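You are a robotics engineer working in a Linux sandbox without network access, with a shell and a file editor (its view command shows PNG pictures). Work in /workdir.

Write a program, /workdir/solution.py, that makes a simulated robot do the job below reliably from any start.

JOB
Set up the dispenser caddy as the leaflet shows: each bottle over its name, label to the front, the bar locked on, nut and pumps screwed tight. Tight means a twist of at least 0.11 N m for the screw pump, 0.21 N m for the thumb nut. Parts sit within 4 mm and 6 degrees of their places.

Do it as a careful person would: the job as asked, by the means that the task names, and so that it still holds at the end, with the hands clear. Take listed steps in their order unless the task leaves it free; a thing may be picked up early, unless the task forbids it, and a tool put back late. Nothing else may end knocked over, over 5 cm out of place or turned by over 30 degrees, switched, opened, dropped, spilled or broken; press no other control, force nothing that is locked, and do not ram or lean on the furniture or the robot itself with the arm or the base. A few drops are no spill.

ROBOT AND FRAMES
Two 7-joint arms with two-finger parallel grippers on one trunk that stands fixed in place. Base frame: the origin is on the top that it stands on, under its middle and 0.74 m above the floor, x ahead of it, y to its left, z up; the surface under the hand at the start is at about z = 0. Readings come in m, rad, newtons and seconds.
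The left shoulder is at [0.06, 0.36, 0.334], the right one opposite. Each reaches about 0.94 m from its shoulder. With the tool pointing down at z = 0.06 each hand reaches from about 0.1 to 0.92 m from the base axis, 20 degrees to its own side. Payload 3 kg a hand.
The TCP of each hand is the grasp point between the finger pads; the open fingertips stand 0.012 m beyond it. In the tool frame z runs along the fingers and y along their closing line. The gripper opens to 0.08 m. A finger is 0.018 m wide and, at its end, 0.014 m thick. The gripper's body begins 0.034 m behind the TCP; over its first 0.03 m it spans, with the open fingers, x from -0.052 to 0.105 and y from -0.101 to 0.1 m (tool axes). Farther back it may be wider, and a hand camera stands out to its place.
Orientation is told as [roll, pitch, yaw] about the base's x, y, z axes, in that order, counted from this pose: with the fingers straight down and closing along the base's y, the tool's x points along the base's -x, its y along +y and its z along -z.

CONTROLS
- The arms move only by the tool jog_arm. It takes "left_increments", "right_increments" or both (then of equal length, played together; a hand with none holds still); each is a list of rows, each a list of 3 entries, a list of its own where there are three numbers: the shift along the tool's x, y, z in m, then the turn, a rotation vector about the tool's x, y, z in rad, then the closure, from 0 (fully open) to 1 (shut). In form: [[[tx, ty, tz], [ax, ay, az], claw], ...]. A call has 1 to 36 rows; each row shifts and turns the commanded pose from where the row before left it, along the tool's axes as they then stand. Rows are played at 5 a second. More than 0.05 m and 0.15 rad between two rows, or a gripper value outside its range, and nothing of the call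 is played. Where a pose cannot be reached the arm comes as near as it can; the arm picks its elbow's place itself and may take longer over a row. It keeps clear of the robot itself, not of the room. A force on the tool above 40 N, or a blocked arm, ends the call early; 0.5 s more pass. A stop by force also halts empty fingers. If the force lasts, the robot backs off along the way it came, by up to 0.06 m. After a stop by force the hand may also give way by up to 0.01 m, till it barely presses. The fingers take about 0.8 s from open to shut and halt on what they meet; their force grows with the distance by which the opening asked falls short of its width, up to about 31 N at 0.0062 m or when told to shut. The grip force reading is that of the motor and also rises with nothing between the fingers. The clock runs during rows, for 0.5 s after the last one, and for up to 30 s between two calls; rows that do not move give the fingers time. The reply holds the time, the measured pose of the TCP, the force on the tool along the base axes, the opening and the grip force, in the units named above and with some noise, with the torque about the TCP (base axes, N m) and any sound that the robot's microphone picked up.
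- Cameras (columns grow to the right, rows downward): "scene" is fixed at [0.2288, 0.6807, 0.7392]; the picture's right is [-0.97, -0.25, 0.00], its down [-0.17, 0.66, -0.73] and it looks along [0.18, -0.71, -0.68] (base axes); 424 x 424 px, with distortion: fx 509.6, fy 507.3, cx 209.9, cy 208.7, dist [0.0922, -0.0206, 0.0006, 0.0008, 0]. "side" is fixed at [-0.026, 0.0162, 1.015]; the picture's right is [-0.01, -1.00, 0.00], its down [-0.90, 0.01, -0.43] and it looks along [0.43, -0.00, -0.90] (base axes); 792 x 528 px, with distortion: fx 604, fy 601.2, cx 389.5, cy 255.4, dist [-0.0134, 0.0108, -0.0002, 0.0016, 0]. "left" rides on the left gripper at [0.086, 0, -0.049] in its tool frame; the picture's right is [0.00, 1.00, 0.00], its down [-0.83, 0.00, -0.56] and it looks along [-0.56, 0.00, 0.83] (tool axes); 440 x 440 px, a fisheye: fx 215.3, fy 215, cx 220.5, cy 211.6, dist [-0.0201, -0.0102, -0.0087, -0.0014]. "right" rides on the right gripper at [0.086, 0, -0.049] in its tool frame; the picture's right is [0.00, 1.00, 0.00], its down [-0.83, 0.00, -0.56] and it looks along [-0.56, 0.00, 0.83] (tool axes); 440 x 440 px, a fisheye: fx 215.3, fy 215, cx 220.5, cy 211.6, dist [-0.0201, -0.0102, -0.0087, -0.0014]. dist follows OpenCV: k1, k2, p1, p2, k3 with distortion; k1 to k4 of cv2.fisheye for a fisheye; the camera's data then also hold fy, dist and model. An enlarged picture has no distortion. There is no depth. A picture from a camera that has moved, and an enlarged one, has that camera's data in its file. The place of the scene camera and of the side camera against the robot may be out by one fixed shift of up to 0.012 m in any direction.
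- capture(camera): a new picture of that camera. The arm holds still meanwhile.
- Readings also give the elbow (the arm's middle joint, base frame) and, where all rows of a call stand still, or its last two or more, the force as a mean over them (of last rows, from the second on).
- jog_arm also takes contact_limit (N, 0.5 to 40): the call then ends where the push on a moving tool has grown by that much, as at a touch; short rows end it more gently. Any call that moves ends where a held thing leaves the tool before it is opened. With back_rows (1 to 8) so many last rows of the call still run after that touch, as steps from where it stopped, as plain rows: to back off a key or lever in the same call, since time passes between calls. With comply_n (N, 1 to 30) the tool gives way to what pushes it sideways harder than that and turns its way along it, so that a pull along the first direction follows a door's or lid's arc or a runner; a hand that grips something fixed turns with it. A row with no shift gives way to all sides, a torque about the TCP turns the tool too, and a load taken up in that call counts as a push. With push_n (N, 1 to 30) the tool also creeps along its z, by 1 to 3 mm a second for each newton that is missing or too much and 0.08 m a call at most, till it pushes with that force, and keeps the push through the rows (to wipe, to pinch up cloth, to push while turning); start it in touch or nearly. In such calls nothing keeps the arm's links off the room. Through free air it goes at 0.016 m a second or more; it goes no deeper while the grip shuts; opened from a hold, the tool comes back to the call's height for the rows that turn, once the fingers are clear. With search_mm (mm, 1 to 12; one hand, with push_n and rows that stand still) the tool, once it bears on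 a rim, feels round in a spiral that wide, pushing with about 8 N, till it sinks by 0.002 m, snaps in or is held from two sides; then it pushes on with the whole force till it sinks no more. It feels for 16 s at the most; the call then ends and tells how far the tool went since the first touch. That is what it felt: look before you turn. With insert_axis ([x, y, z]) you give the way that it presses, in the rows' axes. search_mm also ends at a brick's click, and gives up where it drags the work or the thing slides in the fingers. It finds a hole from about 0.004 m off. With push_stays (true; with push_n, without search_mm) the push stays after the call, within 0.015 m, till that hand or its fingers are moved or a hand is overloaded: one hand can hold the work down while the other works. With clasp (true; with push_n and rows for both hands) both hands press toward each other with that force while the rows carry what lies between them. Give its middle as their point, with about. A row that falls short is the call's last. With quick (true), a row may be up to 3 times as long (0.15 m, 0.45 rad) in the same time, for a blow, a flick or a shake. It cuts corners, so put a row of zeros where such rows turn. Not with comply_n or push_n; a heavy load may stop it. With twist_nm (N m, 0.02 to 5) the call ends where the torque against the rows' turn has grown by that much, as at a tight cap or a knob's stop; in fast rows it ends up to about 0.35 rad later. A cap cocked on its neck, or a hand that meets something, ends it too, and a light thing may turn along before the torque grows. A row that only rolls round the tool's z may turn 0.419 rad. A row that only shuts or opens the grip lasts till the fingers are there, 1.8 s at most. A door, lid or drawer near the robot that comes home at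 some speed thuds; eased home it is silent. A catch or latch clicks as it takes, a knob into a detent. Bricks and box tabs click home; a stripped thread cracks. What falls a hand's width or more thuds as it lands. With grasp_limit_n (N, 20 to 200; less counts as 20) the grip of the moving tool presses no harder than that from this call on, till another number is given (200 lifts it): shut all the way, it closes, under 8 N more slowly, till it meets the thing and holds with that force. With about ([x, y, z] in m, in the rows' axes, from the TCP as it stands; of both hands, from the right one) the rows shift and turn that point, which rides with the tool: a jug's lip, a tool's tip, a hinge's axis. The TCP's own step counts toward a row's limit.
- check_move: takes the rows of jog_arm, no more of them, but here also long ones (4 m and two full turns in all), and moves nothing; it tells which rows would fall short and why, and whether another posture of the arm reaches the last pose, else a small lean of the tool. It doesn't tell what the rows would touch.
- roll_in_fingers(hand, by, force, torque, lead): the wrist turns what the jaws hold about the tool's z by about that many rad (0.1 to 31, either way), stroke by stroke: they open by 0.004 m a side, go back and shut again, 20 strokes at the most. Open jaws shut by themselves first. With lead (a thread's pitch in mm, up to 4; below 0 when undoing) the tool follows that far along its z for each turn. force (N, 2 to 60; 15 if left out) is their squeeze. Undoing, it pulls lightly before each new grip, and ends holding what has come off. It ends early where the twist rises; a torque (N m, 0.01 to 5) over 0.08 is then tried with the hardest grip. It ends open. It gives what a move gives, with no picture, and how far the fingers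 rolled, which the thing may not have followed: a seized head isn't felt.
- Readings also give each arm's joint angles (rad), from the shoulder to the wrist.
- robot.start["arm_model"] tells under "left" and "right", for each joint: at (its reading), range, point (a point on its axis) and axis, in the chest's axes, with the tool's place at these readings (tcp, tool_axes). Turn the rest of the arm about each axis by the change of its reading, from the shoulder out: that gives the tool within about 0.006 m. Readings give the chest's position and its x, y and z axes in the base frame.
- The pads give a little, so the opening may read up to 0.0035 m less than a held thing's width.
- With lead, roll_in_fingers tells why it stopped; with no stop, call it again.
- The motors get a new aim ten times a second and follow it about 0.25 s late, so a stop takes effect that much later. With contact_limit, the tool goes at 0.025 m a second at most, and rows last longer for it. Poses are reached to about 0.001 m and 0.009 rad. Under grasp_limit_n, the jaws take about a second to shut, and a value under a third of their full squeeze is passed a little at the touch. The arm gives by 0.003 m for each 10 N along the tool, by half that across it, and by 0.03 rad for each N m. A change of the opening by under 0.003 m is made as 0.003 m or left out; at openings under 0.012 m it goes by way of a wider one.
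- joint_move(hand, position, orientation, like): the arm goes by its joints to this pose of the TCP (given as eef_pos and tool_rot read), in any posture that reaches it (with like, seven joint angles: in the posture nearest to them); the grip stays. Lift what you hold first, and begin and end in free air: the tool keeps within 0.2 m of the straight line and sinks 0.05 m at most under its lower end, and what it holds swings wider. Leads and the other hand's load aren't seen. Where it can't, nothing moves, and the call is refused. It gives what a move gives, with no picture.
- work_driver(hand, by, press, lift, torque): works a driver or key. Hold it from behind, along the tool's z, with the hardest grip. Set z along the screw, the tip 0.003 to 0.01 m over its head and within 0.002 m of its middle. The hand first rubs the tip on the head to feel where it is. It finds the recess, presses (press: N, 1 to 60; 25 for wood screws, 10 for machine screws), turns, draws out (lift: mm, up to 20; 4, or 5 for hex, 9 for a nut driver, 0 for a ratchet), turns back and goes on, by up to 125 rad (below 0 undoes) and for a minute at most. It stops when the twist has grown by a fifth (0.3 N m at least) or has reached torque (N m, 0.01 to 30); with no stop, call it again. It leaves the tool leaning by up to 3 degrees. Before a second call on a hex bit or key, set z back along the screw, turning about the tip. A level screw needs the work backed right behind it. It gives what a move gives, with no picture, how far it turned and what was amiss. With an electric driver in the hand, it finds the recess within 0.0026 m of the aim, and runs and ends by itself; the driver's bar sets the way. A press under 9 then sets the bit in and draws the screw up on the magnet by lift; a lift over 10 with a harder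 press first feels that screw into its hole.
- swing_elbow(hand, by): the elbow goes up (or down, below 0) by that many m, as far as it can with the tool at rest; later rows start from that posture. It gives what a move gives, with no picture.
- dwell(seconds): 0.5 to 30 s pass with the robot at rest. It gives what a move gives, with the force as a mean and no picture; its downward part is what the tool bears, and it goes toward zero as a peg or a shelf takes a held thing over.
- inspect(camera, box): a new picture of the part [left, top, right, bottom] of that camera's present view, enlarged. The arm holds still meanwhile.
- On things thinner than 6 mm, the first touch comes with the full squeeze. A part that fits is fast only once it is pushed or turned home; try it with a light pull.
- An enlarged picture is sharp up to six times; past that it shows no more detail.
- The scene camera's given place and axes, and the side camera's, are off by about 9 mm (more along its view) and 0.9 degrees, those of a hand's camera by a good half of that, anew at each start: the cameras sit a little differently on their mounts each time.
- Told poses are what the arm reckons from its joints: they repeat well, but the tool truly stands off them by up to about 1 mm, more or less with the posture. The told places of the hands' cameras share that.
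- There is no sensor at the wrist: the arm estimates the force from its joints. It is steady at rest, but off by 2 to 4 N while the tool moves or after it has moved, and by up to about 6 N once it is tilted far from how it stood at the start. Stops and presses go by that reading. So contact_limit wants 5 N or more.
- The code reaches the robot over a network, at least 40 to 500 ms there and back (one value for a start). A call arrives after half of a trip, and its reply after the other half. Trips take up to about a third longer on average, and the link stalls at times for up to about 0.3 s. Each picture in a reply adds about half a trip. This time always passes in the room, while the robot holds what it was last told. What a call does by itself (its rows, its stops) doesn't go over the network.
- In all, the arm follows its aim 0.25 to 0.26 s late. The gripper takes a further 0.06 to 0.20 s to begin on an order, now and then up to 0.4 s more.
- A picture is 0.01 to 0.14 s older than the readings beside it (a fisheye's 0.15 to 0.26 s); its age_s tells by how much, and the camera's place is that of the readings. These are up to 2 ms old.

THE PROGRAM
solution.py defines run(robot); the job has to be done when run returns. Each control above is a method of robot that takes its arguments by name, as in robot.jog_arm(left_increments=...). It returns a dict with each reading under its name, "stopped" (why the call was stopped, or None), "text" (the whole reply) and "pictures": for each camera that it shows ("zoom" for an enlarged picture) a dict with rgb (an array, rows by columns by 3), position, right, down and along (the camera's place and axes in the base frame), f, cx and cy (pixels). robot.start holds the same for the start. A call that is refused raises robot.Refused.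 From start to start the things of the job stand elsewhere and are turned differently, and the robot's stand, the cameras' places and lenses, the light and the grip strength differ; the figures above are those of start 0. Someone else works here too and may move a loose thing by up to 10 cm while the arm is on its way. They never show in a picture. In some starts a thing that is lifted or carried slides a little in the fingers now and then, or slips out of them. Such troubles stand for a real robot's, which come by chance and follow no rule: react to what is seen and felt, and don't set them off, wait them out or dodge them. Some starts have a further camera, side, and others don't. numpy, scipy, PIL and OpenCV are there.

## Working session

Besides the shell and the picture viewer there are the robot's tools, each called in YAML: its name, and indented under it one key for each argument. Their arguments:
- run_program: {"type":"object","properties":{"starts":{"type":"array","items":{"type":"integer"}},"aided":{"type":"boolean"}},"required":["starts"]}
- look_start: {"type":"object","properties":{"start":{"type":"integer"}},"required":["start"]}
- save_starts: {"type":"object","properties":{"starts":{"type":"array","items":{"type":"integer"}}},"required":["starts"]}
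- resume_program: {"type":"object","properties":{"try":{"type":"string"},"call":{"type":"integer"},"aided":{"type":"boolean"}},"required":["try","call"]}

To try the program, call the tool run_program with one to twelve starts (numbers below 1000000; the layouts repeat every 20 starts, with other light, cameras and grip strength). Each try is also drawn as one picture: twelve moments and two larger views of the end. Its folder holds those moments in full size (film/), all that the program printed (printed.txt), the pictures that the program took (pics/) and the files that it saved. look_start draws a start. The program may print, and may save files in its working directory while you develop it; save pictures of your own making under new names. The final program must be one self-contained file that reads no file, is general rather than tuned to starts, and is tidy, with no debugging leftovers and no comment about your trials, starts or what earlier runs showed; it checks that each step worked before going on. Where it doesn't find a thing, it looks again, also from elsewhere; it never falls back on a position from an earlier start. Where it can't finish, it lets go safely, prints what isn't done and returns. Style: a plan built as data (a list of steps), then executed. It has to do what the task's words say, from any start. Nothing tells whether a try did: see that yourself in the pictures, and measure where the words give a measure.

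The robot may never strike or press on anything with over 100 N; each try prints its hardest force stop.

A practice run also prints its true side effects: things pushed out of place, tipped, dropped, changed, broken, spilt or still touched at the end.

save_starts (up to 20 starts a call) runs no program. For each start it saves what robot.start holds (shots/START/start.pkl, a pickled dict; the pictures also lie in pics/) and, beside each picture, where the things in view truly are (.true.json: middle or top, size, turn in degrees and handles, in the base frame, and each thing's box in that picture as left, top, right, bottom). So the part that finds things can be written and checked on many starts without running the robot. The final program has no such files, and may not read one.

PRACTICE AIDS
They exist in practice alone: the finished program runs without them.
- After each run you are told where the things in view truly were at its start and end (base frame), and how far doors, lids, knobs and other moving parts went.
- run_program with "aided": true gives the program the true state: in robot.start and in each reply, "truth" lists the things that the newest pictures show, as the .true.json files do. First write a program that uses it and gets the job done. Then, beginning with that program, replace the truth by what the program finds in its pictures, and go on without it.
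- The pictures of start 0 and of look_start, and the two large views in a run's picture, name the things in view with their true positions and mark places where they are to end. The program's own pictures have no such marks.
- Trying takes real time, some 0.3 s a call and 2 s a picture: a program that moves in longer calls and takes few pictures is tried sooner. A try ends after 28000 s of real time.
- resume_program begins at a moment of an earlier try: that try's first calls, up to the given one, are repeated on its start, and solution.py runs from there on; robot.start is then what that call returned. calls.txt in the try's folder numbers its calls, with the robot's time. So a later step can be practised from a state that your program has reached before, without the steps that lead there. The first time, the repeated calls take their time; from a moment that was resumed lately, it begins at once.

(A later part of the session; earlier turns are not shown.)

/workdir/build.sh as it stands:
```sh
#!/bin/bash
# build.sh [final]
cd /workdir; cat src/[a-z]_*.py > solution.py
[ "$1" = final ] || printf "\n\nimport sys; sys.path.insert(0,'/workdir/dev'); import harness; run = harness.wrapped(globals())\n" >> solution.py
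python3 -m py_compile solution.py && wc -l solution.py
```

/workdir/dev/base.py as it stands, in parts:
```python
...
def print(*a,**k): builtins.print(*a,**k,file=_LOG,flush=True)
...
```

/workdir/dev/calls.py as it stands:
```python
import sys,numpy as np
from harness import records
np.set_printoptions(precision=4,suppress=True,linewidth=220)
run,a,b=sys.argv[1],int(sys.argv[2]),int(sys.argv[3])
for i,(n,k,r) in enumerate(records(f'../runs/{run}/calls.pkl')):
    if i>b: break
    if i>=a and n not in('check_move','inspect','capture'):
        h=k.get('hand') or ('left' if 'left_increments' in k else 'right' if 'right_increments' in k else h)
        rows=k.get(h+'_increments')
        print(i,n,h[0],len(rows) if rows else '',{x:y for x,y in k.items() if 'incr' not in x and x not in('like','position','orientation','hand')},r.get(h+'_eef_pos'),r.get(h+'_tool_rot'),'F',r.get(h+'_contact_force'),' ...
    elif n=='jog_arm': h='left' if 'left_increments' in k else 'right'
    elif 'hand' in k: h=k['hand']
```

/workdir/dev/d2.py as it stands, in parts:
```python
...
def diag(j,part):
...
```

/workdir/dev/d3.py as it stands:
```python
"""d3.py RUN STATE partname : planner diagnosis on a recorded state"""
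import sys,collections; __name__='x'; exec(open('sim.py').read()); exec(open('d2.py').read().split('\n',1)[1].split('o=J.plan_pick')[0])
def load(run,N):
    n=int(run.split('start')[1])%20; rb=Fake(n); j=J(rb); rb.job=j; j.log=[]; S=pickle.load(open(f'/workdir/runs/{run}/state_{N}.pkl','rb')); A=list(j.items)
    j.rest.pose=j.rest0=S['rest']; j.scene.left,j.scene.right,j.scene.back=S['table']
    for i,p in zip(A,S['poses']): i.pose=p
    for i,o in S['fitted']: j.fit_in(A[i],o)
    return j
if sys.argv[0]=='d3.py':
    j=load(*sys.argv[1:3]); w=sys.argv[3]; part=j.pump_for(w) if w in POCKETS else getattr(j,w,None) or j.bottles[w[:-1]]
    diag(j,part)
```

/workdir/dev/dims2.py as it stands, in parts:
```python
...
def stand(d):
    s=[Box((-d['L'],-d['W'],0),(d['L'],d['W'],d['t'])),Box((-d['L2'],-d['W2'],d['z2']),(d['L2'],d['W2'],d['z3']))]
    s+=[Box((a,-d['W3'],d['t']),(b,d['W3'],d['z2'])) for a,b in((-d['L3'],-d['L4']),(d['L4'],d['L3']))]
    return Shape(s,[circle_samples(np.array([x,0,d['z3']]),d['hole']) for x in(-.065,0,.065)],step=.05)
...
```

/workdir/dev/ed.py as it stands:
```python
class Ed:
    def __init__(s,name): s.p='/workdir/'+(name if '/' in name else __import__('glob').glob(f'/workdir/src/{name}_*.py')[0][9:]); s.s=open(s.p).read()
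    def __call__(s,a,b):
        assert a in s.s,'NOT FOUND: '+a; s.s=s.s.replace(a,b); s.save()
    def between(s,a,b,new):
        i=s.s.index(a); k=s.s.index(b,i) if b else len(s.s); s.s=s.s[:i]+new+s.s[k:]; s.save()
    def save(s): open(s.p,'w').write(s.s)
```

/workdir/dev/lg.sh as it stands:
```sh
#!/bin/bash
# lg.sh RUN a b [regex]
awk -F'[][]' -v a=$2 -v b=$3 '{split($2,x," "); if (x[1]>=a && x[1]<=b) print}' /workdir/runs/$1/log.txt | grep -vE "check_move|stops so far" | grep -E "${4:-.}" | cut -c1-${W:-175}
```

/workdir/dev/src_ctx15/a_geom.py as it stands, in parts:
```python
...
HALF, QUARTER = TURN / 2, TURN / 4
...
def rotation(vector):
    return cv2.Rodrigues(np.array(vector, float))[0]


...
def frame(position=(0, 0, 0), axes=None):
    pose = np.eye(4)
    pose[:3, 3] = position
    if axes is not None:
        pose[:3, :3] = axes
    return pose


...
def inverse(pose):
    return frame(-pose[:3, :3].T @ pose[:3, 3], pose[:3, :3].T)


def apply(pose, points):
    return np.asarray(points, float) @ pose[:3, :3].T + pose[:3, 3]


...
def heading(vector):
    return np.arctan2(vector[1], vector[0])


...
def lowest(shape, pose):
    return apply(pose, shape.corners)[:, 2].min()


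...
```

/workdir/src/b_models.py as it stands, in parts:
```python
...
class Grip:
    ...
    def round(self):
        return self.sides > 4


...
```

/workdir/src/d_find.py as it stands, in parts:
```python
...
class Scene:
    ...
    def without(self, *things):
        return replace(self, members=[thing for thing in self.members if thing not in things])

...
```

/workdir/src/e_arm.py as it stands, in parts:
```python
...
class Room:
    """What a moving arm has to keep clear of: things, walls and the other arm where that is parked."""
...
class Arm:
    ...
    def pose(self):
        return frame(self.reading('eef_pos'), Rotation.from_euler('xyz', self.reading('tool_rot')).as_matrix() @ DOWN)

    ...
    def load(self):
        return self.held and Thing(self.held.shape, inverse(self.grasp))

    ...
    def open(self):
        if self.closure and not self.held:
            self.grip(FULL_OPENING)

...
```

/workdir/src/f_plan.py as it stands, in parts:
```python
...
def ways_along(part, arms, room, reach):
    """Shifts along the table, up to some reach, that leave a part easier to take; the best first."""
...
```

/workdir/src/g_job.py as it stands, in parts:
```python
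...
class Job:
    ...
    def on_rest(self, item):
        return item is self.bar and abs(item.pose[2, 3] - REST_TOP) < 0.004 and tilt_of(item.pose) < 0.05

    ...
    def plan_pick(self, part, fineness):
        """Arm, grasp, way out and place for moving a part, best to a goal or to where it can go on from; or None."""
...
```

```bash
cd /workdir/dev && export OMP_NUM_THREADS=1; cat > d13.py <<'EOF'
import sys,time; exec(open('d3.py').read().split("if sys.argv[0]")[0])
j=load('057_start166',438)
j.nut.pose=frame((0.3403,-0.192,0.031),rotation(HALF*X))
print('in stand',apply(inverse(j.stand.pose),j.nut.middle), 'stand',j.stand.pose[:3,3],heading(j.stand.pose[:3,0]))
diag(j,j.nut)
for f in (1,3):
    t=time.time(); p=j.plan_pick(j.nut,f); print(f,None if p is None else (p[0].side,p[1],p[2],p[3].pose),time.time()-t)
room=Room(j.scene.without(j.nut))
sh=ways_along(j.nut,j.arms,room,0.28); print([ (j.stand.pose[:3,:3].T@s).round(3).tolist() for s in sh[:10]])
EOF
python3 d13.py 2>&1 | cut -c1-250; sed -n 1,376p ../src/e_arm.py | sed -n 150,376p
```

```text
in stand [0.06 0.03 0.02] stand [ 0.35 -0.26  0.  ] 1.215526677911281
nut [ 0.34 -0.19  0.03] [ 0. -0. -1.] [1. 0. 0.] gap -1.734723475976807e-17 [[[-0.017, 0.01, 0.003]], [[-0.02, 0.0, 0.003]], [[-0.017, -0.01, 0.003]], [[0.0, 0.045, 0.003]], [[-0.022, 0.039, 0.003]]]
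10818 0
-1.7 left [-0.005, -0.002, -0.0] [0.54, -0.2, -0.82] [-0.77, 0.28, -0.57] [(-1.7, 'pump stand'), (5.8, 'nut'), (16.1, 'caddy')] [-0.8, -0.8, -0.8, -0.8, -0.8] True
-1.7 right [-0.005, -0.002, -0.0] [0.54, -0.2, -0.82] [-0.77, 0.28, -0.57] [(-1.7, 'pump stand'), (5.8, 'nut'), (16.1, 'caddy')] [-0.8, -0.8, -0.8, -0.8, -0.8] False
-3.7 left [-0.003, -0.001, 0.003] [0.54, -0.2, -0.82] [-0.77, 0.28, -0.57] [(-3.7, 'pump stand'), (5.8, 'nut'), (16.1, 'caddy')] [-1.4, -1.4, -1.4, -1.4, -1.4] True
-3.7 right [-0.003, -0.001, 0.003] [0.54, -0.2, -0.82] [-0.77, 0.28, -0.57] [(-3.7, 'pump stand'), (5.8, 'nut'), (16.1, 'caddy')] [-1.4, -1.4, -1.4, -1.4, -1.4] False
-3.7 left [-0.005, -0.001, -0.0] [0.56, -0.1, -0.82] [-0.81, 0.14, -0.57] [(-3.7, 'pump stand'), (5.8, 'nut'), (22.7, 'caddy')] [-3.2, -3.2, -3.2, -3.2, -3.2] True
-3.7 right [-0.005, -0.001, -0.0] [0.56, -0.1, -0.82] [-0.81, 0.14, -0.57] [(-3.7, 'pump stand'), (5.8, 'nut'), (22.7, 'caddy')] [-3.2, -3.2, -3.2, -3.2, -3.2] False
-4.5 left [-0.004, -0.002, -0.001] [0.47, -0.17, -0.87] [-0.81, 0.3, -0.5] [(-2.9, 'pump stand'), (5.8, 'nut'), (13.2, 'caddy')] [-6.0, -6.0, -6.0, -6.0, -6.0] True
-4.5 right [-0.004, -0.002, -0.001] [0.47, -0.17, -0.87] [-0.81, 0.3, -0.5] [(-2.9, 'pump stand'), (5.8, 'nut'), (13.2, 'caddy')] [-6.0, -6.0, -6.0, -6.0, -6.0] False
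-5.2 left [-0.001, -0.001, 0.006] [0.45, -0.54, -0.71] [0.45, -0.54, 0.71] [(-5.0, 'pump stand'), (-4.0, 'caddy'), (5.8, 'nut')] [-5.1, -5.1, -5.1, -5.1, -5.1] True
-5.2 right [-0.001, -0.001, 0.006] [0.45, -0.54, -0.71] [0.45, -0.54, 0.71] [(-5.0, 'pump stand'), (-4.0, 'caddy'), (5.8, 'nut')] [-5.1, -5.1, -5.1, -5.1, -5.1] True
-5.2 left [-0.005, -0.003, -0.0] [0.5, -0.29, -0.82] [-0.71, 0.41, -0.57] [(-5.2, 'pump stand'), (5.7, 'nut'), (7.3, 'caddy')] [-1.2, -1.2, -1.2, -1.2, -1.2] True
-5.2 right [-0.005, -0.003, -0.0] [0.5, -0.29, -0.82] [-0.71, 0.41, -0.57] [(-5.2, 'pump stand'), (5.7, 'nut'), (7.3, 'caddy')] [-1.2, -1.2, -1.2, -1.2, -1.2] False
-5.6 left [0.0, 0.0, 0.008] [0.45, -0.54, -0.71] [0.45, -0.54, 0.71] [(-4.6, 'pump stand'), (-4.0, 'caddy'), (5.8, 'nut')] [-5.1, -5.1, -5.1, -5.1, -5.1] True
-5.6 right [0.0, 0.0, 0.008] [0.45, -0.54, -0.71] [0.45, -0.54, 0.71] [(-4.6, 'pump stand'), (-4.0, 'caddy'), (5.8, 'nut')] [-5.1, -5.1, -5.1, -5.1, -5.1] True
1 None 8.106244325637817
3 None 22.90512728691101
[[0.053, 0.116, 0.0], [0.041, 0.171, 0.0], [0.03, 0.125, 0.0], [-0.093, -0.204, 0.0], [0.075, 0.104, 0.0], [-0.131, -0.181, 0.0], [-0.159, -0.22, 0.0], [0.052, 0.218, 0.0], [0.073, 0.16, 0.0], [-0.199, -0.185, 0.0]]

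    @cached_property
    def parked_skeleton(self):
        return self.skeleton(PARKING[self.side])

    def twist(self, pose):
        """How far the wrist is turned from the middle of its range."""
        axes = rotation(-heading(pose[:3, 3] - self.shoulder) * Z) @ pose[:3, :3] @ DOWN
        return wrap(self.linkage.sense * heading(rotation(turn_onto(axes[:, 2], Z)) @ axes[:, 0]) - TURN / 8)

    def posture(self, pose):
        bearing = self.linkage.sense * heading(pose[:3, 3] - self.shoulder)
        return self.linkage.solve(pose, np.array([bearing, 0, 0, 2.2, 0, 1, -self.twist(pose) - TURN / 8]))

    def joints(self, pose, elbow=None):
        """About where the wrist and the elbow are at a pose."""
        axis = pose[:3, 2]
        flange = pose[:3, 3] - 0.2104 * axis
        outward = compass(heading(flange - self.shoulder)) + 0.3 * Z if elbow is None else flange - elbow
        wrist = flange - 0.088 * unit(outward - (outward @ axis) * axis)
        span, direction = np.linalg.norm(wrist - self.shoulder), unit(wrist - self.shoulder)
        along = (span ** 2 + 0.3266 ** 2 - 0.3928 ** 2) / (2 * span)
        rise = np.sqrt(max(0.3266 ** 2 - along ** 2, 0)) * unit(Z - direction[2] * direction)
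        return wrist, self.shoulder + along * direction + rise

    def skeleton(self, pose):
        wrist, elbow = self.joints(pose)
        return line_of([self.shoulder, elbow, wrist, apply(pose, -0.2 * Z), apply(pose, -0.06 * Z)])

    def strain(self, pose):
        """How awkward a pose is for this arm; infinite where it is out of reach."""
        wrist, twist, lean = self.joints(pose)[0], abs(self.twist(pose)), HALF - tilt_of(pose)
        span, apart = (np.linalg.norm(wrist - self.shoulder * (1, sign, 1)) for sign in (1, -1))
        if twist > 2.6 or lean > 1.05 or not 0.18 < span < 0.715:
            return np.inf
        excess = (twist - 1.9) / 0.6, (0.31 - span) / 0.06, (span - 0.6) / 0.08, (0.48 - apart) / 0.12
        return sum(max(value, 0) ** 2 for value in excess) + 2 * lean ** 2 + 0.5 * span

    def body(self):
        elbow = self.reading('elbow')
        wrist = self.joints(self.pose, elbow)[0]
        return [hand_at(self.pose, self.opening), limb(self.shoulder, elbow, 0.085), limb(elbow, wrist, 0.075)]

    def perch(self, pose, height, room, opening, load):
        """A pose at a height, with room all round, that is a straight line away; or None."""
        needed = min(0.003, room.clearance(self, [pose], opening) - 0.002)
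        for aside in SIDESTEPS:
            top = shifted(pose, max(height - pose[2, 3], 0) * Z + aside)
            line = between(pose, top, 0.02, 1)[::-1]
            if (room.clearance(self, [top], opening, load) > ROOMY
                    and room.clearance(self, line, opening, load if aside.any() else None, needed) > needed
                    and all(self.posture(pose) is not None for pose in line[::3]
                            if pose is line[0] or separation(pose, self.pose)[0] > 0.04)):
                return top
        return None

    def route(self, start, goal, room, opening, load=None):
        """The lowest clear way, or None: straight to a first pose, by the joints to the last but one, straight on."""
        for height in (0, 0.08, 0.13, 0.17) * room.complete + (0.21, 0.26, 0.31, 0.37, 0.44):
            last = self.perch(goal, height, room, opening, load)
            first = last is not None and self.perch(start, height, room, opening, load)
            if not np.ndim(first):
                continue
            midway = self.linkage.forward((self.posture(first) + self.posture(last)) / 2)[0]
            outward = 0.08 * compass(heading(midway[:3, 3] - self.shoulder))
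            for detour in ([], [shifted(midway, outward)], [shifted(midway, -outward)]):
                postures = [self.posture(pose) for pose in [first, *detour, last]]
                poses = (self.linkage.forward(posture)[0] for a, b in zip(postures, postures[1:])
                         for posture in np.linspace(a, b, int(np.abs(b - a) @ LEVERS / 0.03) + 2))
                if all(map(np.ndim, postures)) and room.clearance(self, poses, opening, load, ROOMY) > ROOMY:
                    return [first, *detour, last, goal]
        return None

    def travel(self, route):
        self.go(route[:1])
        posture = self.posture(route[0])
        if np.abs(self.reading('joint angles') - posture).max() > 0.25:
            self.swing(route[0], posture)
        for stop in route[1:-1]:
            last, posture = posture, self.posture(stop)
            for halt in np.linspace(last, posture, int(np.abs(posture - last)[:6].max() / 0.7) + 2)[1:-1]:
                self.swing(self.linkage.forward(halt)[0], halt)
            self.swing(stop, posture)
        self.go(route[-1:])

    def swing(self, pose, posture):
        """Go to a pose by the joints or, where the robot will not, by rows along the same way."""
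        orientation = Rotation.from_matrix(pose[:3, :3] @ DOWN).as_euler('xyz')
        try:
            stopped = self.rig.call('joint_move', hand=self.side, position=pose[:3, 3].tolist(),
                                    orientation=orientation.tolist(), like=posture.tolist())['stopped']
        except Trouble:
            way = np.linspace(self.reading('joint angles'), posture, 8)[1:-1]
            stopped = self.move([self.linkage.forward(halt)[0] for halt in way] + [pose], STEADY)
        self.follow_load()
        if stopped:
            raise Trouble(f'the {self.side} arm was stopped: {stopped}')

    def rows(self, poses):
        steps = [inverse(a) @ b for a, b in zip([self.pose] + poses, poses)]
        rows = [[step[:3, 3].round(6).tolist(), rotation_vector(step[:3, :3]).round(6).tolist(), self.closure]
                for step in steps]
        return {f'{self.side}_increments': rows}

    def reaches(self, *poses):
        verdicts = (self.rig.call('check_move', **self.rows([pose]))['text'] for pose in poses)
        return (all(self.posture(pose) is not None for pose in poses)
                and all('every row is in reach' in text or 'another posture' in text for text in verdicts))

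    def move(self, path, pace, **limits):
        """Follow a path; returns why the robot stopped on the way, or None."""
        setbacks = 0
        while path:
            poses = along_path([self.pose] + path, *pace)
            now, path = poses[:36], poses[36:]
            stopped = self.rig.call('jog_arm', **self.rows(now), **limits)['stopped']
            self.follow_load()
            if stopped:
                return stopped
            misses = [np.dot(separation(self.pose, pose), (1, 0.15)) for pose in now]
            if misses[-1] > 0.012:
                setbacks, path = setbacks + 1, now[np.argmin(misses):] + path
                if setbacks > 3:
                    raise Trouble(f'the {self.side} arm cannot get there')
        return None

    def go(self, path, pace=STEADY, **limits):
        if len(path) == 1 and np.dot(separation(self.pose, path[0]), (1, 0.1)) < 0.002:
            return
        stopped = self.move(path, pace, **limits)
        if stopped:
            raise Trouble(f'the {self.side} arm was stopped: {stopped}')

    def trim(self, pose):
        """Take up what the last move has left over."""
        for _ in range(2):
            if np.dot(separation(self.pose, pose), (1, 0.08)) > 0.0006:
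                self.go([pose, pose], SLOW)

    def follow_load(self):
        if self.held:
            item, item.pose = self.held, self.pose @ inverse(self.grasp)
            if abs(self.opening - self.held_width) > 0.006 or self.opening < 0.0007:
                self.held = item.pose = None
                raise Trouble(f'the {item.name} has slipped')

    def grip(self, opening, force=HARDEST):
        self.closure = float(1 - opening / FULL_OPENING)
        self.rig.call('jog_arm', **self.rows([self.pose]), grasp_limit_n=force)
        self.rig.call('dwell', seconds=0.6)

    def open(self):
        if self.closure and not self.held:
            self.grip(FULL_OPENING)

    def take(self, part, grasp, force=HARDEST):
        """Go in to a part from where the hand stands ready, and shut the fingers on it."""
        hand = part.pose @ grasp
        if not self.move([backed(hand, STANDOFF - 0.005), backed(hand, 0.01), hand], SLOW, contact_limit=12):
            self.trim(hand)
        if separation(self.pose, hand)[0] > 0.003:
            raise Trouble(f'the fingers met something on their way to the {part.name}')
        self.grip(0, force)
        if abs(self.opening - part.width(grasp)) > 0.004:
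            raise Trouble(f'the fingers did not close on the {part.name}')
        self.held, self.grasp, self.held_width = part, inverse(part.pose) @ self.pose, self.opening

    def feel_in(self):
        """Press the held part down and feel round until it sinks."""
        self.rig.call('jog_arm', **self.rows([self.pose] * 2), push_n=10, search_mm=4,
                      insert_axis=(-self.pose[2, :3]).tolist())
        self.follow_load()

    def turn(self, sweep, pitch, pace, **limits):
        """Turn what the fingers hold along its thread, pressing lightly; returns why the robot stopped, or None."""
        start = self.pose @ frame(0.0008 * Z)
        helix = [start @ standing(angle * pitch / TURN * Z, angle) for angle in np.linspace(0, sweep, 3)]
        return self.move(helix, pace, **limits)

    def draw(self, hand, shift):
        """Go in from where the hand stands ready, press the fingertips on what is there and draw it along."""
        if not self.move([backed(hand, 0.008)], SLOW, contact_limit=10):
            self.move([backed(hand, -0.006)], GENTLE, contact_limit=7)
        self.move([backed(self.pose, -0.002)], GENTLE)
        self.go([shifted(self.pose, shift)], SLOW, push_n=8)
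        self.go([backed(self.pose)], SLOW)

    def let_go(self):
        room, self.held = self.held.grip(self.grasp).room if self.held else FINGER_ROOM, None
        if self.closure == 1:
            self.grip(min(self.opening + room, FULL_OPENING))
        clear = backed(self.pose)
        if self.move([clear], SLOW, contact_limit=12):
            self.pull_free()
            self.go([clear], SLOW, contact_limit=12)

    def pull_free(self):
        """Get a finger out of the ribs of a part by a light, steady pull."""
        for lift in (0.014, 0.006, 0.005, 0.005, 0.005):
            self.go([backed(self.pose, lift)], SLOW)
            self.rig.call('dwell', seconds=15)
            if self.reading('contact_force')[2] > -7:
                return
        raise Trouble(f'a finger of the {self.side} hand is caught')

    def abandon(self):
        """Lower what is in the fingers onto whatever is under it, and let go."""
        if self.closure == 1:
            self.held = None
            self.move([shifted(self.pose, -self.pose[2, 3] * Z)], SLOW, contact_limit=7)
            self.let_go()

    def look(self, points=None):
        """A view of the hand's camera, with the part around some points enlarged."""
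        self.rig.call('dwell', seconds=0.6)
        self.follow_load()
        picture = self.rig.call('capture', camera=self.side)['pictures'][self.side]
        view = View(picture, self.camera, [thing for arm in self.rig.arms.values() for thing in arm.body()])
        if points is not None:
            pixels = np.clip(view.project(points), 0, view.size)
            half = int(np.clip(np.ptp(pixels, axis=0).max() / 2 + 12, 37, 150))
            centre = np.clip((pixels.min(0) + pixels.max(0)) / 2, half, view.size - half).astype(int)
            zoom = self.rig.call('inspect', camera=self.side, box=np.r_[centre - half, centre + half].tolist())
            view.detail = View(zoom['pictures']['zoom'], self.camera, view.screens)
        return view
```

```bash
cd /workdir/dev && cat > /tmp/e2.py <<'EOF'
from ed import Ed
g=Ed('g')
g('''        """Slide a part that lies where it cannot be taken into the open; not far if the bar's rest goes along."""
        moved, reach = ([part, self.rest], 0.041) if self.on_rest(part) else ([part], 0.28)
''','''        """Slide a part that lies where it cannot be taken into the open; not far if what it lies on may go along."""
        moved = [part, self.rest] if self.on_rest(part) else [part]
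        reach = 0.041 if lowest(part.shape, part.pose) > 0.007 else 0.28
''')
EOF
PYTHONPATH=. python3 /tmp/e2.py; cd ..; ./build.sh; cat dev/resume.txt; grep -n "resume" -A22 dev/harness.py | sed -n 1,70p
```

```text
2318 solution.py
051_start111 268 3
126:        resumed=robot.start['t']>1
127:        if resumed:
128:            folder,n,*steps=open('/workdir/dev/resume.txt').read().split(); folder='/workdir/runs/'+folder; start={}
129-            for i,(_,_,r) in zip(range(int(n)+1),records(folder+'/calls.pkl')): start.update({k:v for k,v in r.items() if k not in('pictures','refused')})
130-            robot.start={**start,**robot.start}
131-        P=instrument(g,robot)
132:        if resumed: restore(g,dict(pickle.load(open(f'{folder}/state_{n}.pkl','rb')),steps=int(steps[0])+1 if steps else 9))
133-        try: run(P)
134-        except Exception: g['out'](traceback.format_exc()); builtins.print(traceback.format_exc()[-600:])
135-        g['out']('END')
136-    return go
```

```bash
cd /workdir/dev && sed -n 95,126p harness.py
```

```text
    J.refit=refit
    wrap(g,'calibrate',lambda r,m,item,*a:out('calibrate',round(r*1e3,2),(m.error[:3,3]*1e3).round(1),(g['rotation_vector'](m.error[:3,:3])*1e3).round(1),err(item)))
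    pat=[]
    wrap(g,'lettering',lambda r,*a:pat.append(None if r is None else round(float(r)*1e3,1)))
    wrap(g,'read_label',lambda r,b,*a:(out(' label',r,pat,err(b)),pat.clear()))
    def gr(grasp): return f'spot{(grasp[:3,3]*1e3).round(1)} z{grasp[:3,2].round(2)} x{grasp[:3,0].round(2)}'
    wrap(J,'plan_pick',lambda r,j,part,*a:out('NO PICK',part.name) if not r else out('PICK',part.name,r[0].side,gr(r[1]),'out',(r[2][-1]*1e3).round()))
    wrap(g['Arm'],'draw',lambda r,arm,hand,sh:out('DRAW',arm.side,hand[:3,3].round(3),hand[:3,2].round(2),(sh*1e3).round()))
    wrap(J,'set_down',lambda r,j,arm,pl:out('SET',arm.held.name,r,'z',round((arm.held.pose[2,3]-pl.pose[2,3])*1e3,1),'on',pl.anchor.name if pl.anchor else ('table',pl.pose[:3,3].round(2),pl.pose[2,2].round(1))))
    wrap(J,'plan_stroke',lambda r,j,part,*a:out('TURN',part.name,r[0].side,round(r[2],2),round(float(part.goals[0].turned),2)))
    def snap(r,j,*a):
        if save: pickle.dump(dict(poses=[i.pose for i in j.all],rest=j.rest.pose,fitted=[(j.all.index(p),o) for p,o in j.fitted.items()],threads=[(p.turned,p.first_yaw) for p in [j.nut.goals[0],*j.necks.values()]],cams=[(a.camera.error,a.camera.table) for a in j.arms],table=(j.scene.left,j.scene.right,j.scene.back)),open(f'state_{P.n}.pkl','wb'))
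    wrap(J,'__init__',lambda r,j,*a:setattr(j,'all',list(j.items)))
    wrap(J,'examine',snap); wrap(J,'fit_in',snap); wrap(J,'get_bearings',snap)
    wrap(g['Scene'],'find_sides',lambda r,s,*a:out('table',round(s.left,3),round(s.right,3),round(s.back,3)))
    return P
def restore(g,S):
    J=g['Job']; init=J.__init__
    def new(j,robot):
        init(j,robot); j.rest.pose=S['rest']; [(setattr(p,'turned',t[0]),setattr(p,'first_yaw',t[1])) for p,t in zip([j.nut.goals[0],*j.necks.values()],S['threads'] if isinstance(S.get('threads'),list) else [])]; j.scene.left,j.scene.right,j.scene.back=S['table']
        for i,p in zip(j.all,S['poses']): i.pose=p
        for a,(e,t) in zip(j.arms,S['cams']): a.camera.error,a.camera.table=e,t
        for i,o in S['fitted']: j.fit_in(j.all[i],o)
        P=g['PLAN']; P[0].action=lambda j:os.path.exists('/workdir/dev/extra.py') and exec(open('/workdir/dev/extra.py').read(),dict(g,j=j)); names=list(g['POCKETS'])
        P[1].names=[(n,) for n in names if j.bottles[n] not in j.fitted]; P[2].names=[()]*(j.bar not in j.fitted); P[3].names=[()]*(j.nut not in j.fitted)
        P[4].names=[(n,) for n in names if not any(p.name=='pump' and abs(o[0,3]-g['POCKETS'][n])<.01 for p,o in j.fitted.items())]
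        P[:]=[s for s in P if s.names][:S.get('steps',9)]
    J.__init__=new
def wrapped(g):
    run=g['run']
    def go(robot):
        resumed=robot.start['t']>1
```

```bash
cd /workdir/dev && echo "057_start166 438 1" > resume.txt; ls extra.py 2>&1
```

```text
ls: cannot access 'extra.py': No such file or directory
```

resume_program:
  try: "057_start166"
  call: 438
  aided: true

```text
start 166: the program ran to its end; ended at 946 s after 56 calls; force stops 0; side effects: none; picture: runs/058_start166/film.png
truly, at the start (base frame, m): dispenser caddy middle [0.377, -0.001, 0.059], turned -70.0 degrees; shampoo bottle middle [0.158, 0.203, 0.056], turned -115.0 degrees; conditioner bottle middle [0.248, 0.243, 0.056], turned -99.0 degrees; body wash bottle middle [0.376, 0.222, 0.056], turned -132.0 degrees; locking bar middle [0.177, 0.031, 0.015], turned -56.0 degrees; screw pump middle [0.359, -0.192, 0.076], turned -118.0 degrees; screw pump middle [0.337, -0.253, 0.076], turned -110.0 degrees; screw pump middle [0.34, -0.451, 0.011], turned 175.0 degrees; thumb nut middle [0.18, -0.124, 0.011], turned -123.0 degrees; leaflet middle [0.595, 0.059, 0.133], turned -93.0 degrees; pump stand middle [0.346, -0.256, 0.047], turned -110.0 degrees
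truly, at the end (base frame, m): dispenser caddy middle [0.377, -0.001, 0.059], turned -70.0 degrees; shampoo bottle middle [0.344, 0.09, 0.064], turned -69.0 degrees; conditioner bottle middle [0.368, 0.023, 0.064], turned -70.0 degrees; body wash bottle middle [0.392, -0.043, 0.064], turned -70.0 degrees; locking bar middle [0.378, -0.004, 0.101], turned -70.0 degrees; screw pump middle [0.311, -0.195, 0.076], turned -111.0 degrees; screw pump middle [0.295, -0.258, 0.076], turned -103.0 degrees; screw pump middle [0.34, -0.451, 0.011], turned 174.0 degrees; thumb nut middle [0.283, -0.199, 0.021], turned 134.0 degrees; bar rest middle [0.18, 0.026, 0.006], turned -56.0 degrees; pump stand middle [0.305, -0.262, 0.047], turned -104.0 degrees
27 trouble: there is no clear way for the right arm
29 trouble: there is no clear way for the right arm
31 trouble: there is no clear way for the right arm
36 trouble: the right arm cannot get there
41 trouble: the right arm cannot get there
46 trouble: the right arm cannot get there
51 trouble: the right arm cannot get there
56 trouble: the right arm cannot get there
56 trouble: there is no clear way for the right arm
56 NOT DONE: screw the nut tight
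```

```bash
cd /workdir/dev && ./lg.sh 058_start166 0 60 | cut -c1-240 | head -60; python3 calls.py 058_start166 10 40 | cut -c1-220
```

```text
[   0   823    0] ## done: find the things on the table
[  12   844   23]  locate nut v2 s0.8 m0.90 o0.70 sc13 [ 339.8 -192.7   31. ] y0 t180.0 err[-0.2  0.3 -0.5] dy-129 T180
[  12   844   32] NO PICK nut
[  12   844   59] NO PICK nut
[  22   889   86]    > jog_arm r [0.3537, -0.1513, 0.0443] [-2.5, 0.1, 2.5] stopped in row 15 (right hand): CONTACT
[  27   903   95] DRAW right [ 0.35 -0.15  0.04] [ 0.81 -0.22 -0.54] [-39.  -8.   0.]
[  27   903   96] ## trouble: there is no clear way for the right arm
[  29   910   99] ## trouble: there is no clear way for the right arm
[  31   912  101]    > jog_arm r [0.1513, -0.115, 0.153] [-3.0, -0.7, -0.4] right hand out of reach, approached as far as the arm can: row 15 (row 15: the arm would meet the r
[  31   916  102] ## trouble: there is no clear way for the right arm
[  33   918  103]    > jog_arm r [0.1513, -0.115, 0.153] [-3.0, -0.7, -0.4] right hand out of reach, approached as far as the arm can: row 1 (row 1: the arm would meet the rob
[  34   919  104]    > jog_arm r [0.1513, -0.115, 0.153] [-3.0, -0.7, -0.3] right hand out of reach, approached as far as the arm can: row 1 (row 1: the arm would meet the rob
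[  35   920  104]    > jog_arm r [0.1513, -0.115, 0.153] [-3.0, -0.8, -0.3] right hand out of reach, approached as far as the arm can: row 1 (row 1: the arm would meet the rob
[  36   921  105]    > jog_arm r [0.1513, -0.115, 0.153] [-3.0, -0.7, -0.4] right hand out of reach, approached as far as the arm can: row 1 (row 1: the arm would meet the rob
[  36   922  105] ## trouble: the right arm cannot get there
[  38   924  106]    > jog_arm r [0.1513, -0.115, 0.153] [-3.1, -0.6, -0.4] right hand out of reach, approached as far as the arm can: row 1 (row 1: the arm would meet the rob
[  39   925  107]    > jog_arm r [0.1513, -0.115, 0.153] [-3.1, -0.6, -0.3] right hand out of reach, approached as far as the arm can: row 1 (row 1: the arm would meet the rob
[  40   926  107]    > jog_arm r [0.1513, -0.115, 0.153] [-3.2, -0.5, -0.4] right hand out of reach, approached as far as the arm can: row 1 (row 1: the arm would meet the rob
[  41   927  108]    > jog_arm r [0.1513, -0.115, 0.153] [-3.0, -0.5, -0.4] right hand out of reach, approached as far as the arm can: row 1 (row 1: the arm would meet the rob
[  41   928  108] ## trouble: the right arm cannot get there
[  43   930  109]    > jog_arm r [0.1513, -0.115, 0.153] [-3.1, -0.7, -0.3] right hand out of reach, approached as far as the arm can: row 1 (row 1: the arm would meet the rob
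[  44   931  109]    > jog_arm r [0.1513, -0.115, 0.153] [-3.2, -0.4, -0.4] right hand out of reach, approached as far as the arm can: row 1 (row 1: the arm would meet the rob
[  45   932  110]    > jog_arm r [0.1513, -0.115, 0.153] [-3.2, -0.5, -0.4] right hand out of reach, approached as far as the arm can: row 1 (row 1: the arm would meet the rob
[  46   933  110]    > jog_arm r [0.1513, -0.115, 0.153] [-3.0, -0.7, -0.4] right hand out of reach, approached as far as the arm can: row 1 (row 1: the arm would meet the rob
[  46   934  110] ## trouble: the right arm cannot get there
[  48   936  112]    > jog_arm r [0.1513, -0.115, 0.153] [-3.2, -0.6, -0.4] right hand out of reach, approached as far as the arm can: row 1 (row 1: the arm would meet the rob
[  49   937  112]    > jog_arm r [0.1513, -0.115, 0.153] [-3.2, -0.4, -0.4] right hand out of reach, approached as far as the arm can: row 1 (row 1: the arm would meet the rob
[  50   938  113]    > jog_arm r [0.1513, -0.115, 0.153] [-3.2, -0.5, -0.3] right hand out of reach, approached as far as the arm can: row 1 (row 1: the arm would meet the rob
[  51   939  113]    > jog_arm r [0.1513, -0.115, 0.153] [-3.1, -0.5, -0.2] right hand out of reach, approached as far as the arm can: row 1 (row 1: the arm would meet the rob
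[  51   940  113] ## trouble: the right arm cannot get there
[  53   942  114]    > jog_arm r [0.1513, -0.115, 0.153] [-3.1, -0.6, -0.3] right hand out of reach, approached as far as the arm can: row 1 (row 1: the arm would meet the rob
[  54   943  115]    > jog_arm r [0.1513, -0.115, 0.153] [-3.1, -0.6, -0.3] right hand out of reach, approached as far as the arm can: row 1 (row 1: the arm would meet the rob
[  55   944  115]    > jog_arm r [0.1513, -0.115, 0.153] [-3.1, -0.6, -0.4] right hand out of reach, approached as far as the arm can: row 1 (row 1: the arm would meet the rob
[  56   945  116]    > jog_arm r [0.1513, -0.115, 0.153] [-3.0, -0.5, -0.4] right hand out of reach, approached as far as the arm can: row 1 (row 1: the arm would meet the rob
[  56   946  116] ## trouble: the right arm cannot get there
[  56   946  116] ## trouble: there is no clear way for the right arm
[  56   946  116] ## NOT DONE: screw the nut tight
[  56   946  116] END
10 dwell r  {'seconds': 0.6} [0.3364, -0.0484, 0.1949] [-0.002, -0.203, -0.578] F [-2.1, 0.0, -0.8] T [-0.05, -0.31, -0.17] w 0.0801 0.1 
16 jog_arm r 1 {'grasp_limit_n': 20} [0.3364, -0.0484, 0.1949] [-0.002, -0.203, -0.578] F [-2.0, 0.2, -0.9] T [-0.09, -0.3, -0.18] w 0.0801 0.2 
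17 dwell r  {'seconds': 0.6} [0.3364, -0.0484, 0.1949] [-0.002, -0.203, -0.578] F [-2.1, 0.3, -0.8] T [-0.07, -0.3, -0.18] w 0.0801 0.0 
18 joint_move r  {} [0.3154, -0.0832, 0.1663] [-0.598, 0.108, 1.099] F [-2.2, 0.4, 0.9] T [-0.01, -0.15, -0.15] w 0.0801 0.1 
19 joint_move r  {} [0.323, -0.0837, 0.1701] [0.007, 0.997, 2.89] F [-3.3, -0.3, 0.0] T [0.01, -0.34, -0.26] w 0.0801 0.1 
20 jog_arm r 5 {} [0.294, -0.1341, 0.0821] [-0.005, 1.004, 2.876] F [-3.1, 0.6, 0.8] T [-0.11, -0.18, -0.33] w 0.0801 0.1 
21 jog_arm r 13 {'contact_limit': 10} [0.3433, -0.1483, 0.049] [-0.003, 1.002, 2.876] F [-3.6, -0.2, 1.8] T [-0.09, -0.2, -0.35] w 0.0801 0.1 
22 jog_arm r 15 {'contact_limit': 7} [0.3537, -0.1513, 0.0443] [0.01, 0.998, 2.885] F [-2.5, 0.1, 2.5] T [-0.04, -0.28, -0.37] w 0.0798 0.0 stopped in row 15 (right hand): the forc
23 jog_arm r 2 {} [0.355, -0.1514, 0.0426] [0.019, 1.0, 2.892] F [-2.6, 0.1, 5.0] T [-0.32, -0.3, -0.29] w 0.0801 0.0 
24 jog_arm r 9 {'push_n': 8} [0.3304, -0.1611, 0.0398] [0.059, 1.007, 2.932] F [3.8, 3.1, 28.0] T [-1.07, -0.06, -0.12] w 0.0795 0.0 
25 jog_arm r 5 {'push_n': 8} [0.3184, -0.1599, 0.0407] [0.024, 0.997, 2.904] F [7.1, -0.7, 28.2] T [-1.04, -0.08, 0.21] w 0.0795 0.0 
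26 jog_arm r 14 {} [0.259, -0.1471, 0.0726] [-0.033, 0.988, 2.843] F [-3.3, -1.1, -0.3] T [0.1, -0.4, -0.23] w 0.0801 0.1 
27 jog_arm r 2 {} [0.2616, -0.1449, 0.0788] [0.024, 1.0, 2.904] F [-3.8, -0.5, -0.3] T [-0.13, -0.48, -0.32] w 0.0801 0.0 
28 dwell r  {'seconds': 1} [0.2615, -0.1449, 0.0787] [0.023, 1.0, 2.904] F [-3.8, -0.5, -0.2] T [-0.12, -0.46, -0.34] w 0.0801 0.1 
29 jog_arm r 15 {'contact_limit': 12} [0.2045, -0.1288, 0.1177] [0.023, 1.0, 2.904] F [-2.2, -0.6, 0.0] T [-0.05, -0.28, -0.38] w 0.0801 0.1 
30 dwell r  {'seconds': 1} [0.2047, -0.1289, 0.1176] [0.023, 1.0, 2.904] F [-2.1, -0.7, 0.0] T [-0.02, -0.31, -0.38] w 0.0801 0.0 
31 jog_arm r 15 {'contact_limit': 12} [0.1513, -0.115, 0.153] [0.023, 1.0, 2.904] F [-3.0, -0.7, -0.4] T [0.06, -0.39, -0.25] w 0.0801 0.0 
32 dwell r  {'seconds': 1} [0.1513, -0.115, 0.153] [0.023, 1.0, 2.904] F [-3.2, -0.5, -0.2] T [0.05, -0.39, -0.28] w 0.0801 0.0 
33 jog_arm r 15 {'contact_limit': 12} [0.1513, -0.115, 0.153] [0.023, 1.0, 2.904] F [-3.0, -0.7, -0.4] T [0.06, -0.4, -0.27] w 0.0801 0.0 
34 jog_arm r 15 {'contact_limit': 12} [0.1513, -0.115, 0.153] [0.023, 1.0, 2.904] F [-3.0, -0.7, -0.3] T [0.06, -0.4, -0.26] w 0.0801 0.1 
35 jog_arm r 15 {'contact_limit': 12} [0.1513, -0.115, 0.153] [0.023, 1.0, 2.904] F [-3.0, -0.8, -0.3] T [0.06, -0.38, -0.24] w 0.0801 0.2 
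36 jog_arm r 15 {'contact_limit': 12} [0.1513, -0.115, 0.153] [0.023, 1.0, 2.904] F [-3.0, -0.7, -0.4] T [0.05, -0.39, -0.26] w 0.0801 0.2 
37 dwell r  {'seconds': 1} [0.1513, -0.115, 0.153] [0.023, 1.0, 2.904] F [-3.0, -0.6, -0.3] T [0.06, -0.4, -0.28] w 0.0801 0.1 
38 jog_arm r 15 {'contact_limit': 12} [0.1513, -0.115, 0.153] [0.023, 1.0, 2.904] F [-3.1, -0.6, -0.4] T [0.04, -0.4, -0.27] w 0.0801 0.0 
39 jog_arm r 15 {'contact_limit': 12} [0.1513, -0.115, 0.153] [0.023, 1.0, 2.904] F [-3.1, -0.6, -0.3] T [0.05, -0.38, -0.28] w 0.0801 0.1 
40 jog_arm r 15 {'contact_limit': 12} [0.1513, -0.115, 0.153] [0.023, 1.0, 2.904] F [-3.2, -0.5, -0.4] T [0.06, -0.41, -0.27] w 0.0801 0.1 
```

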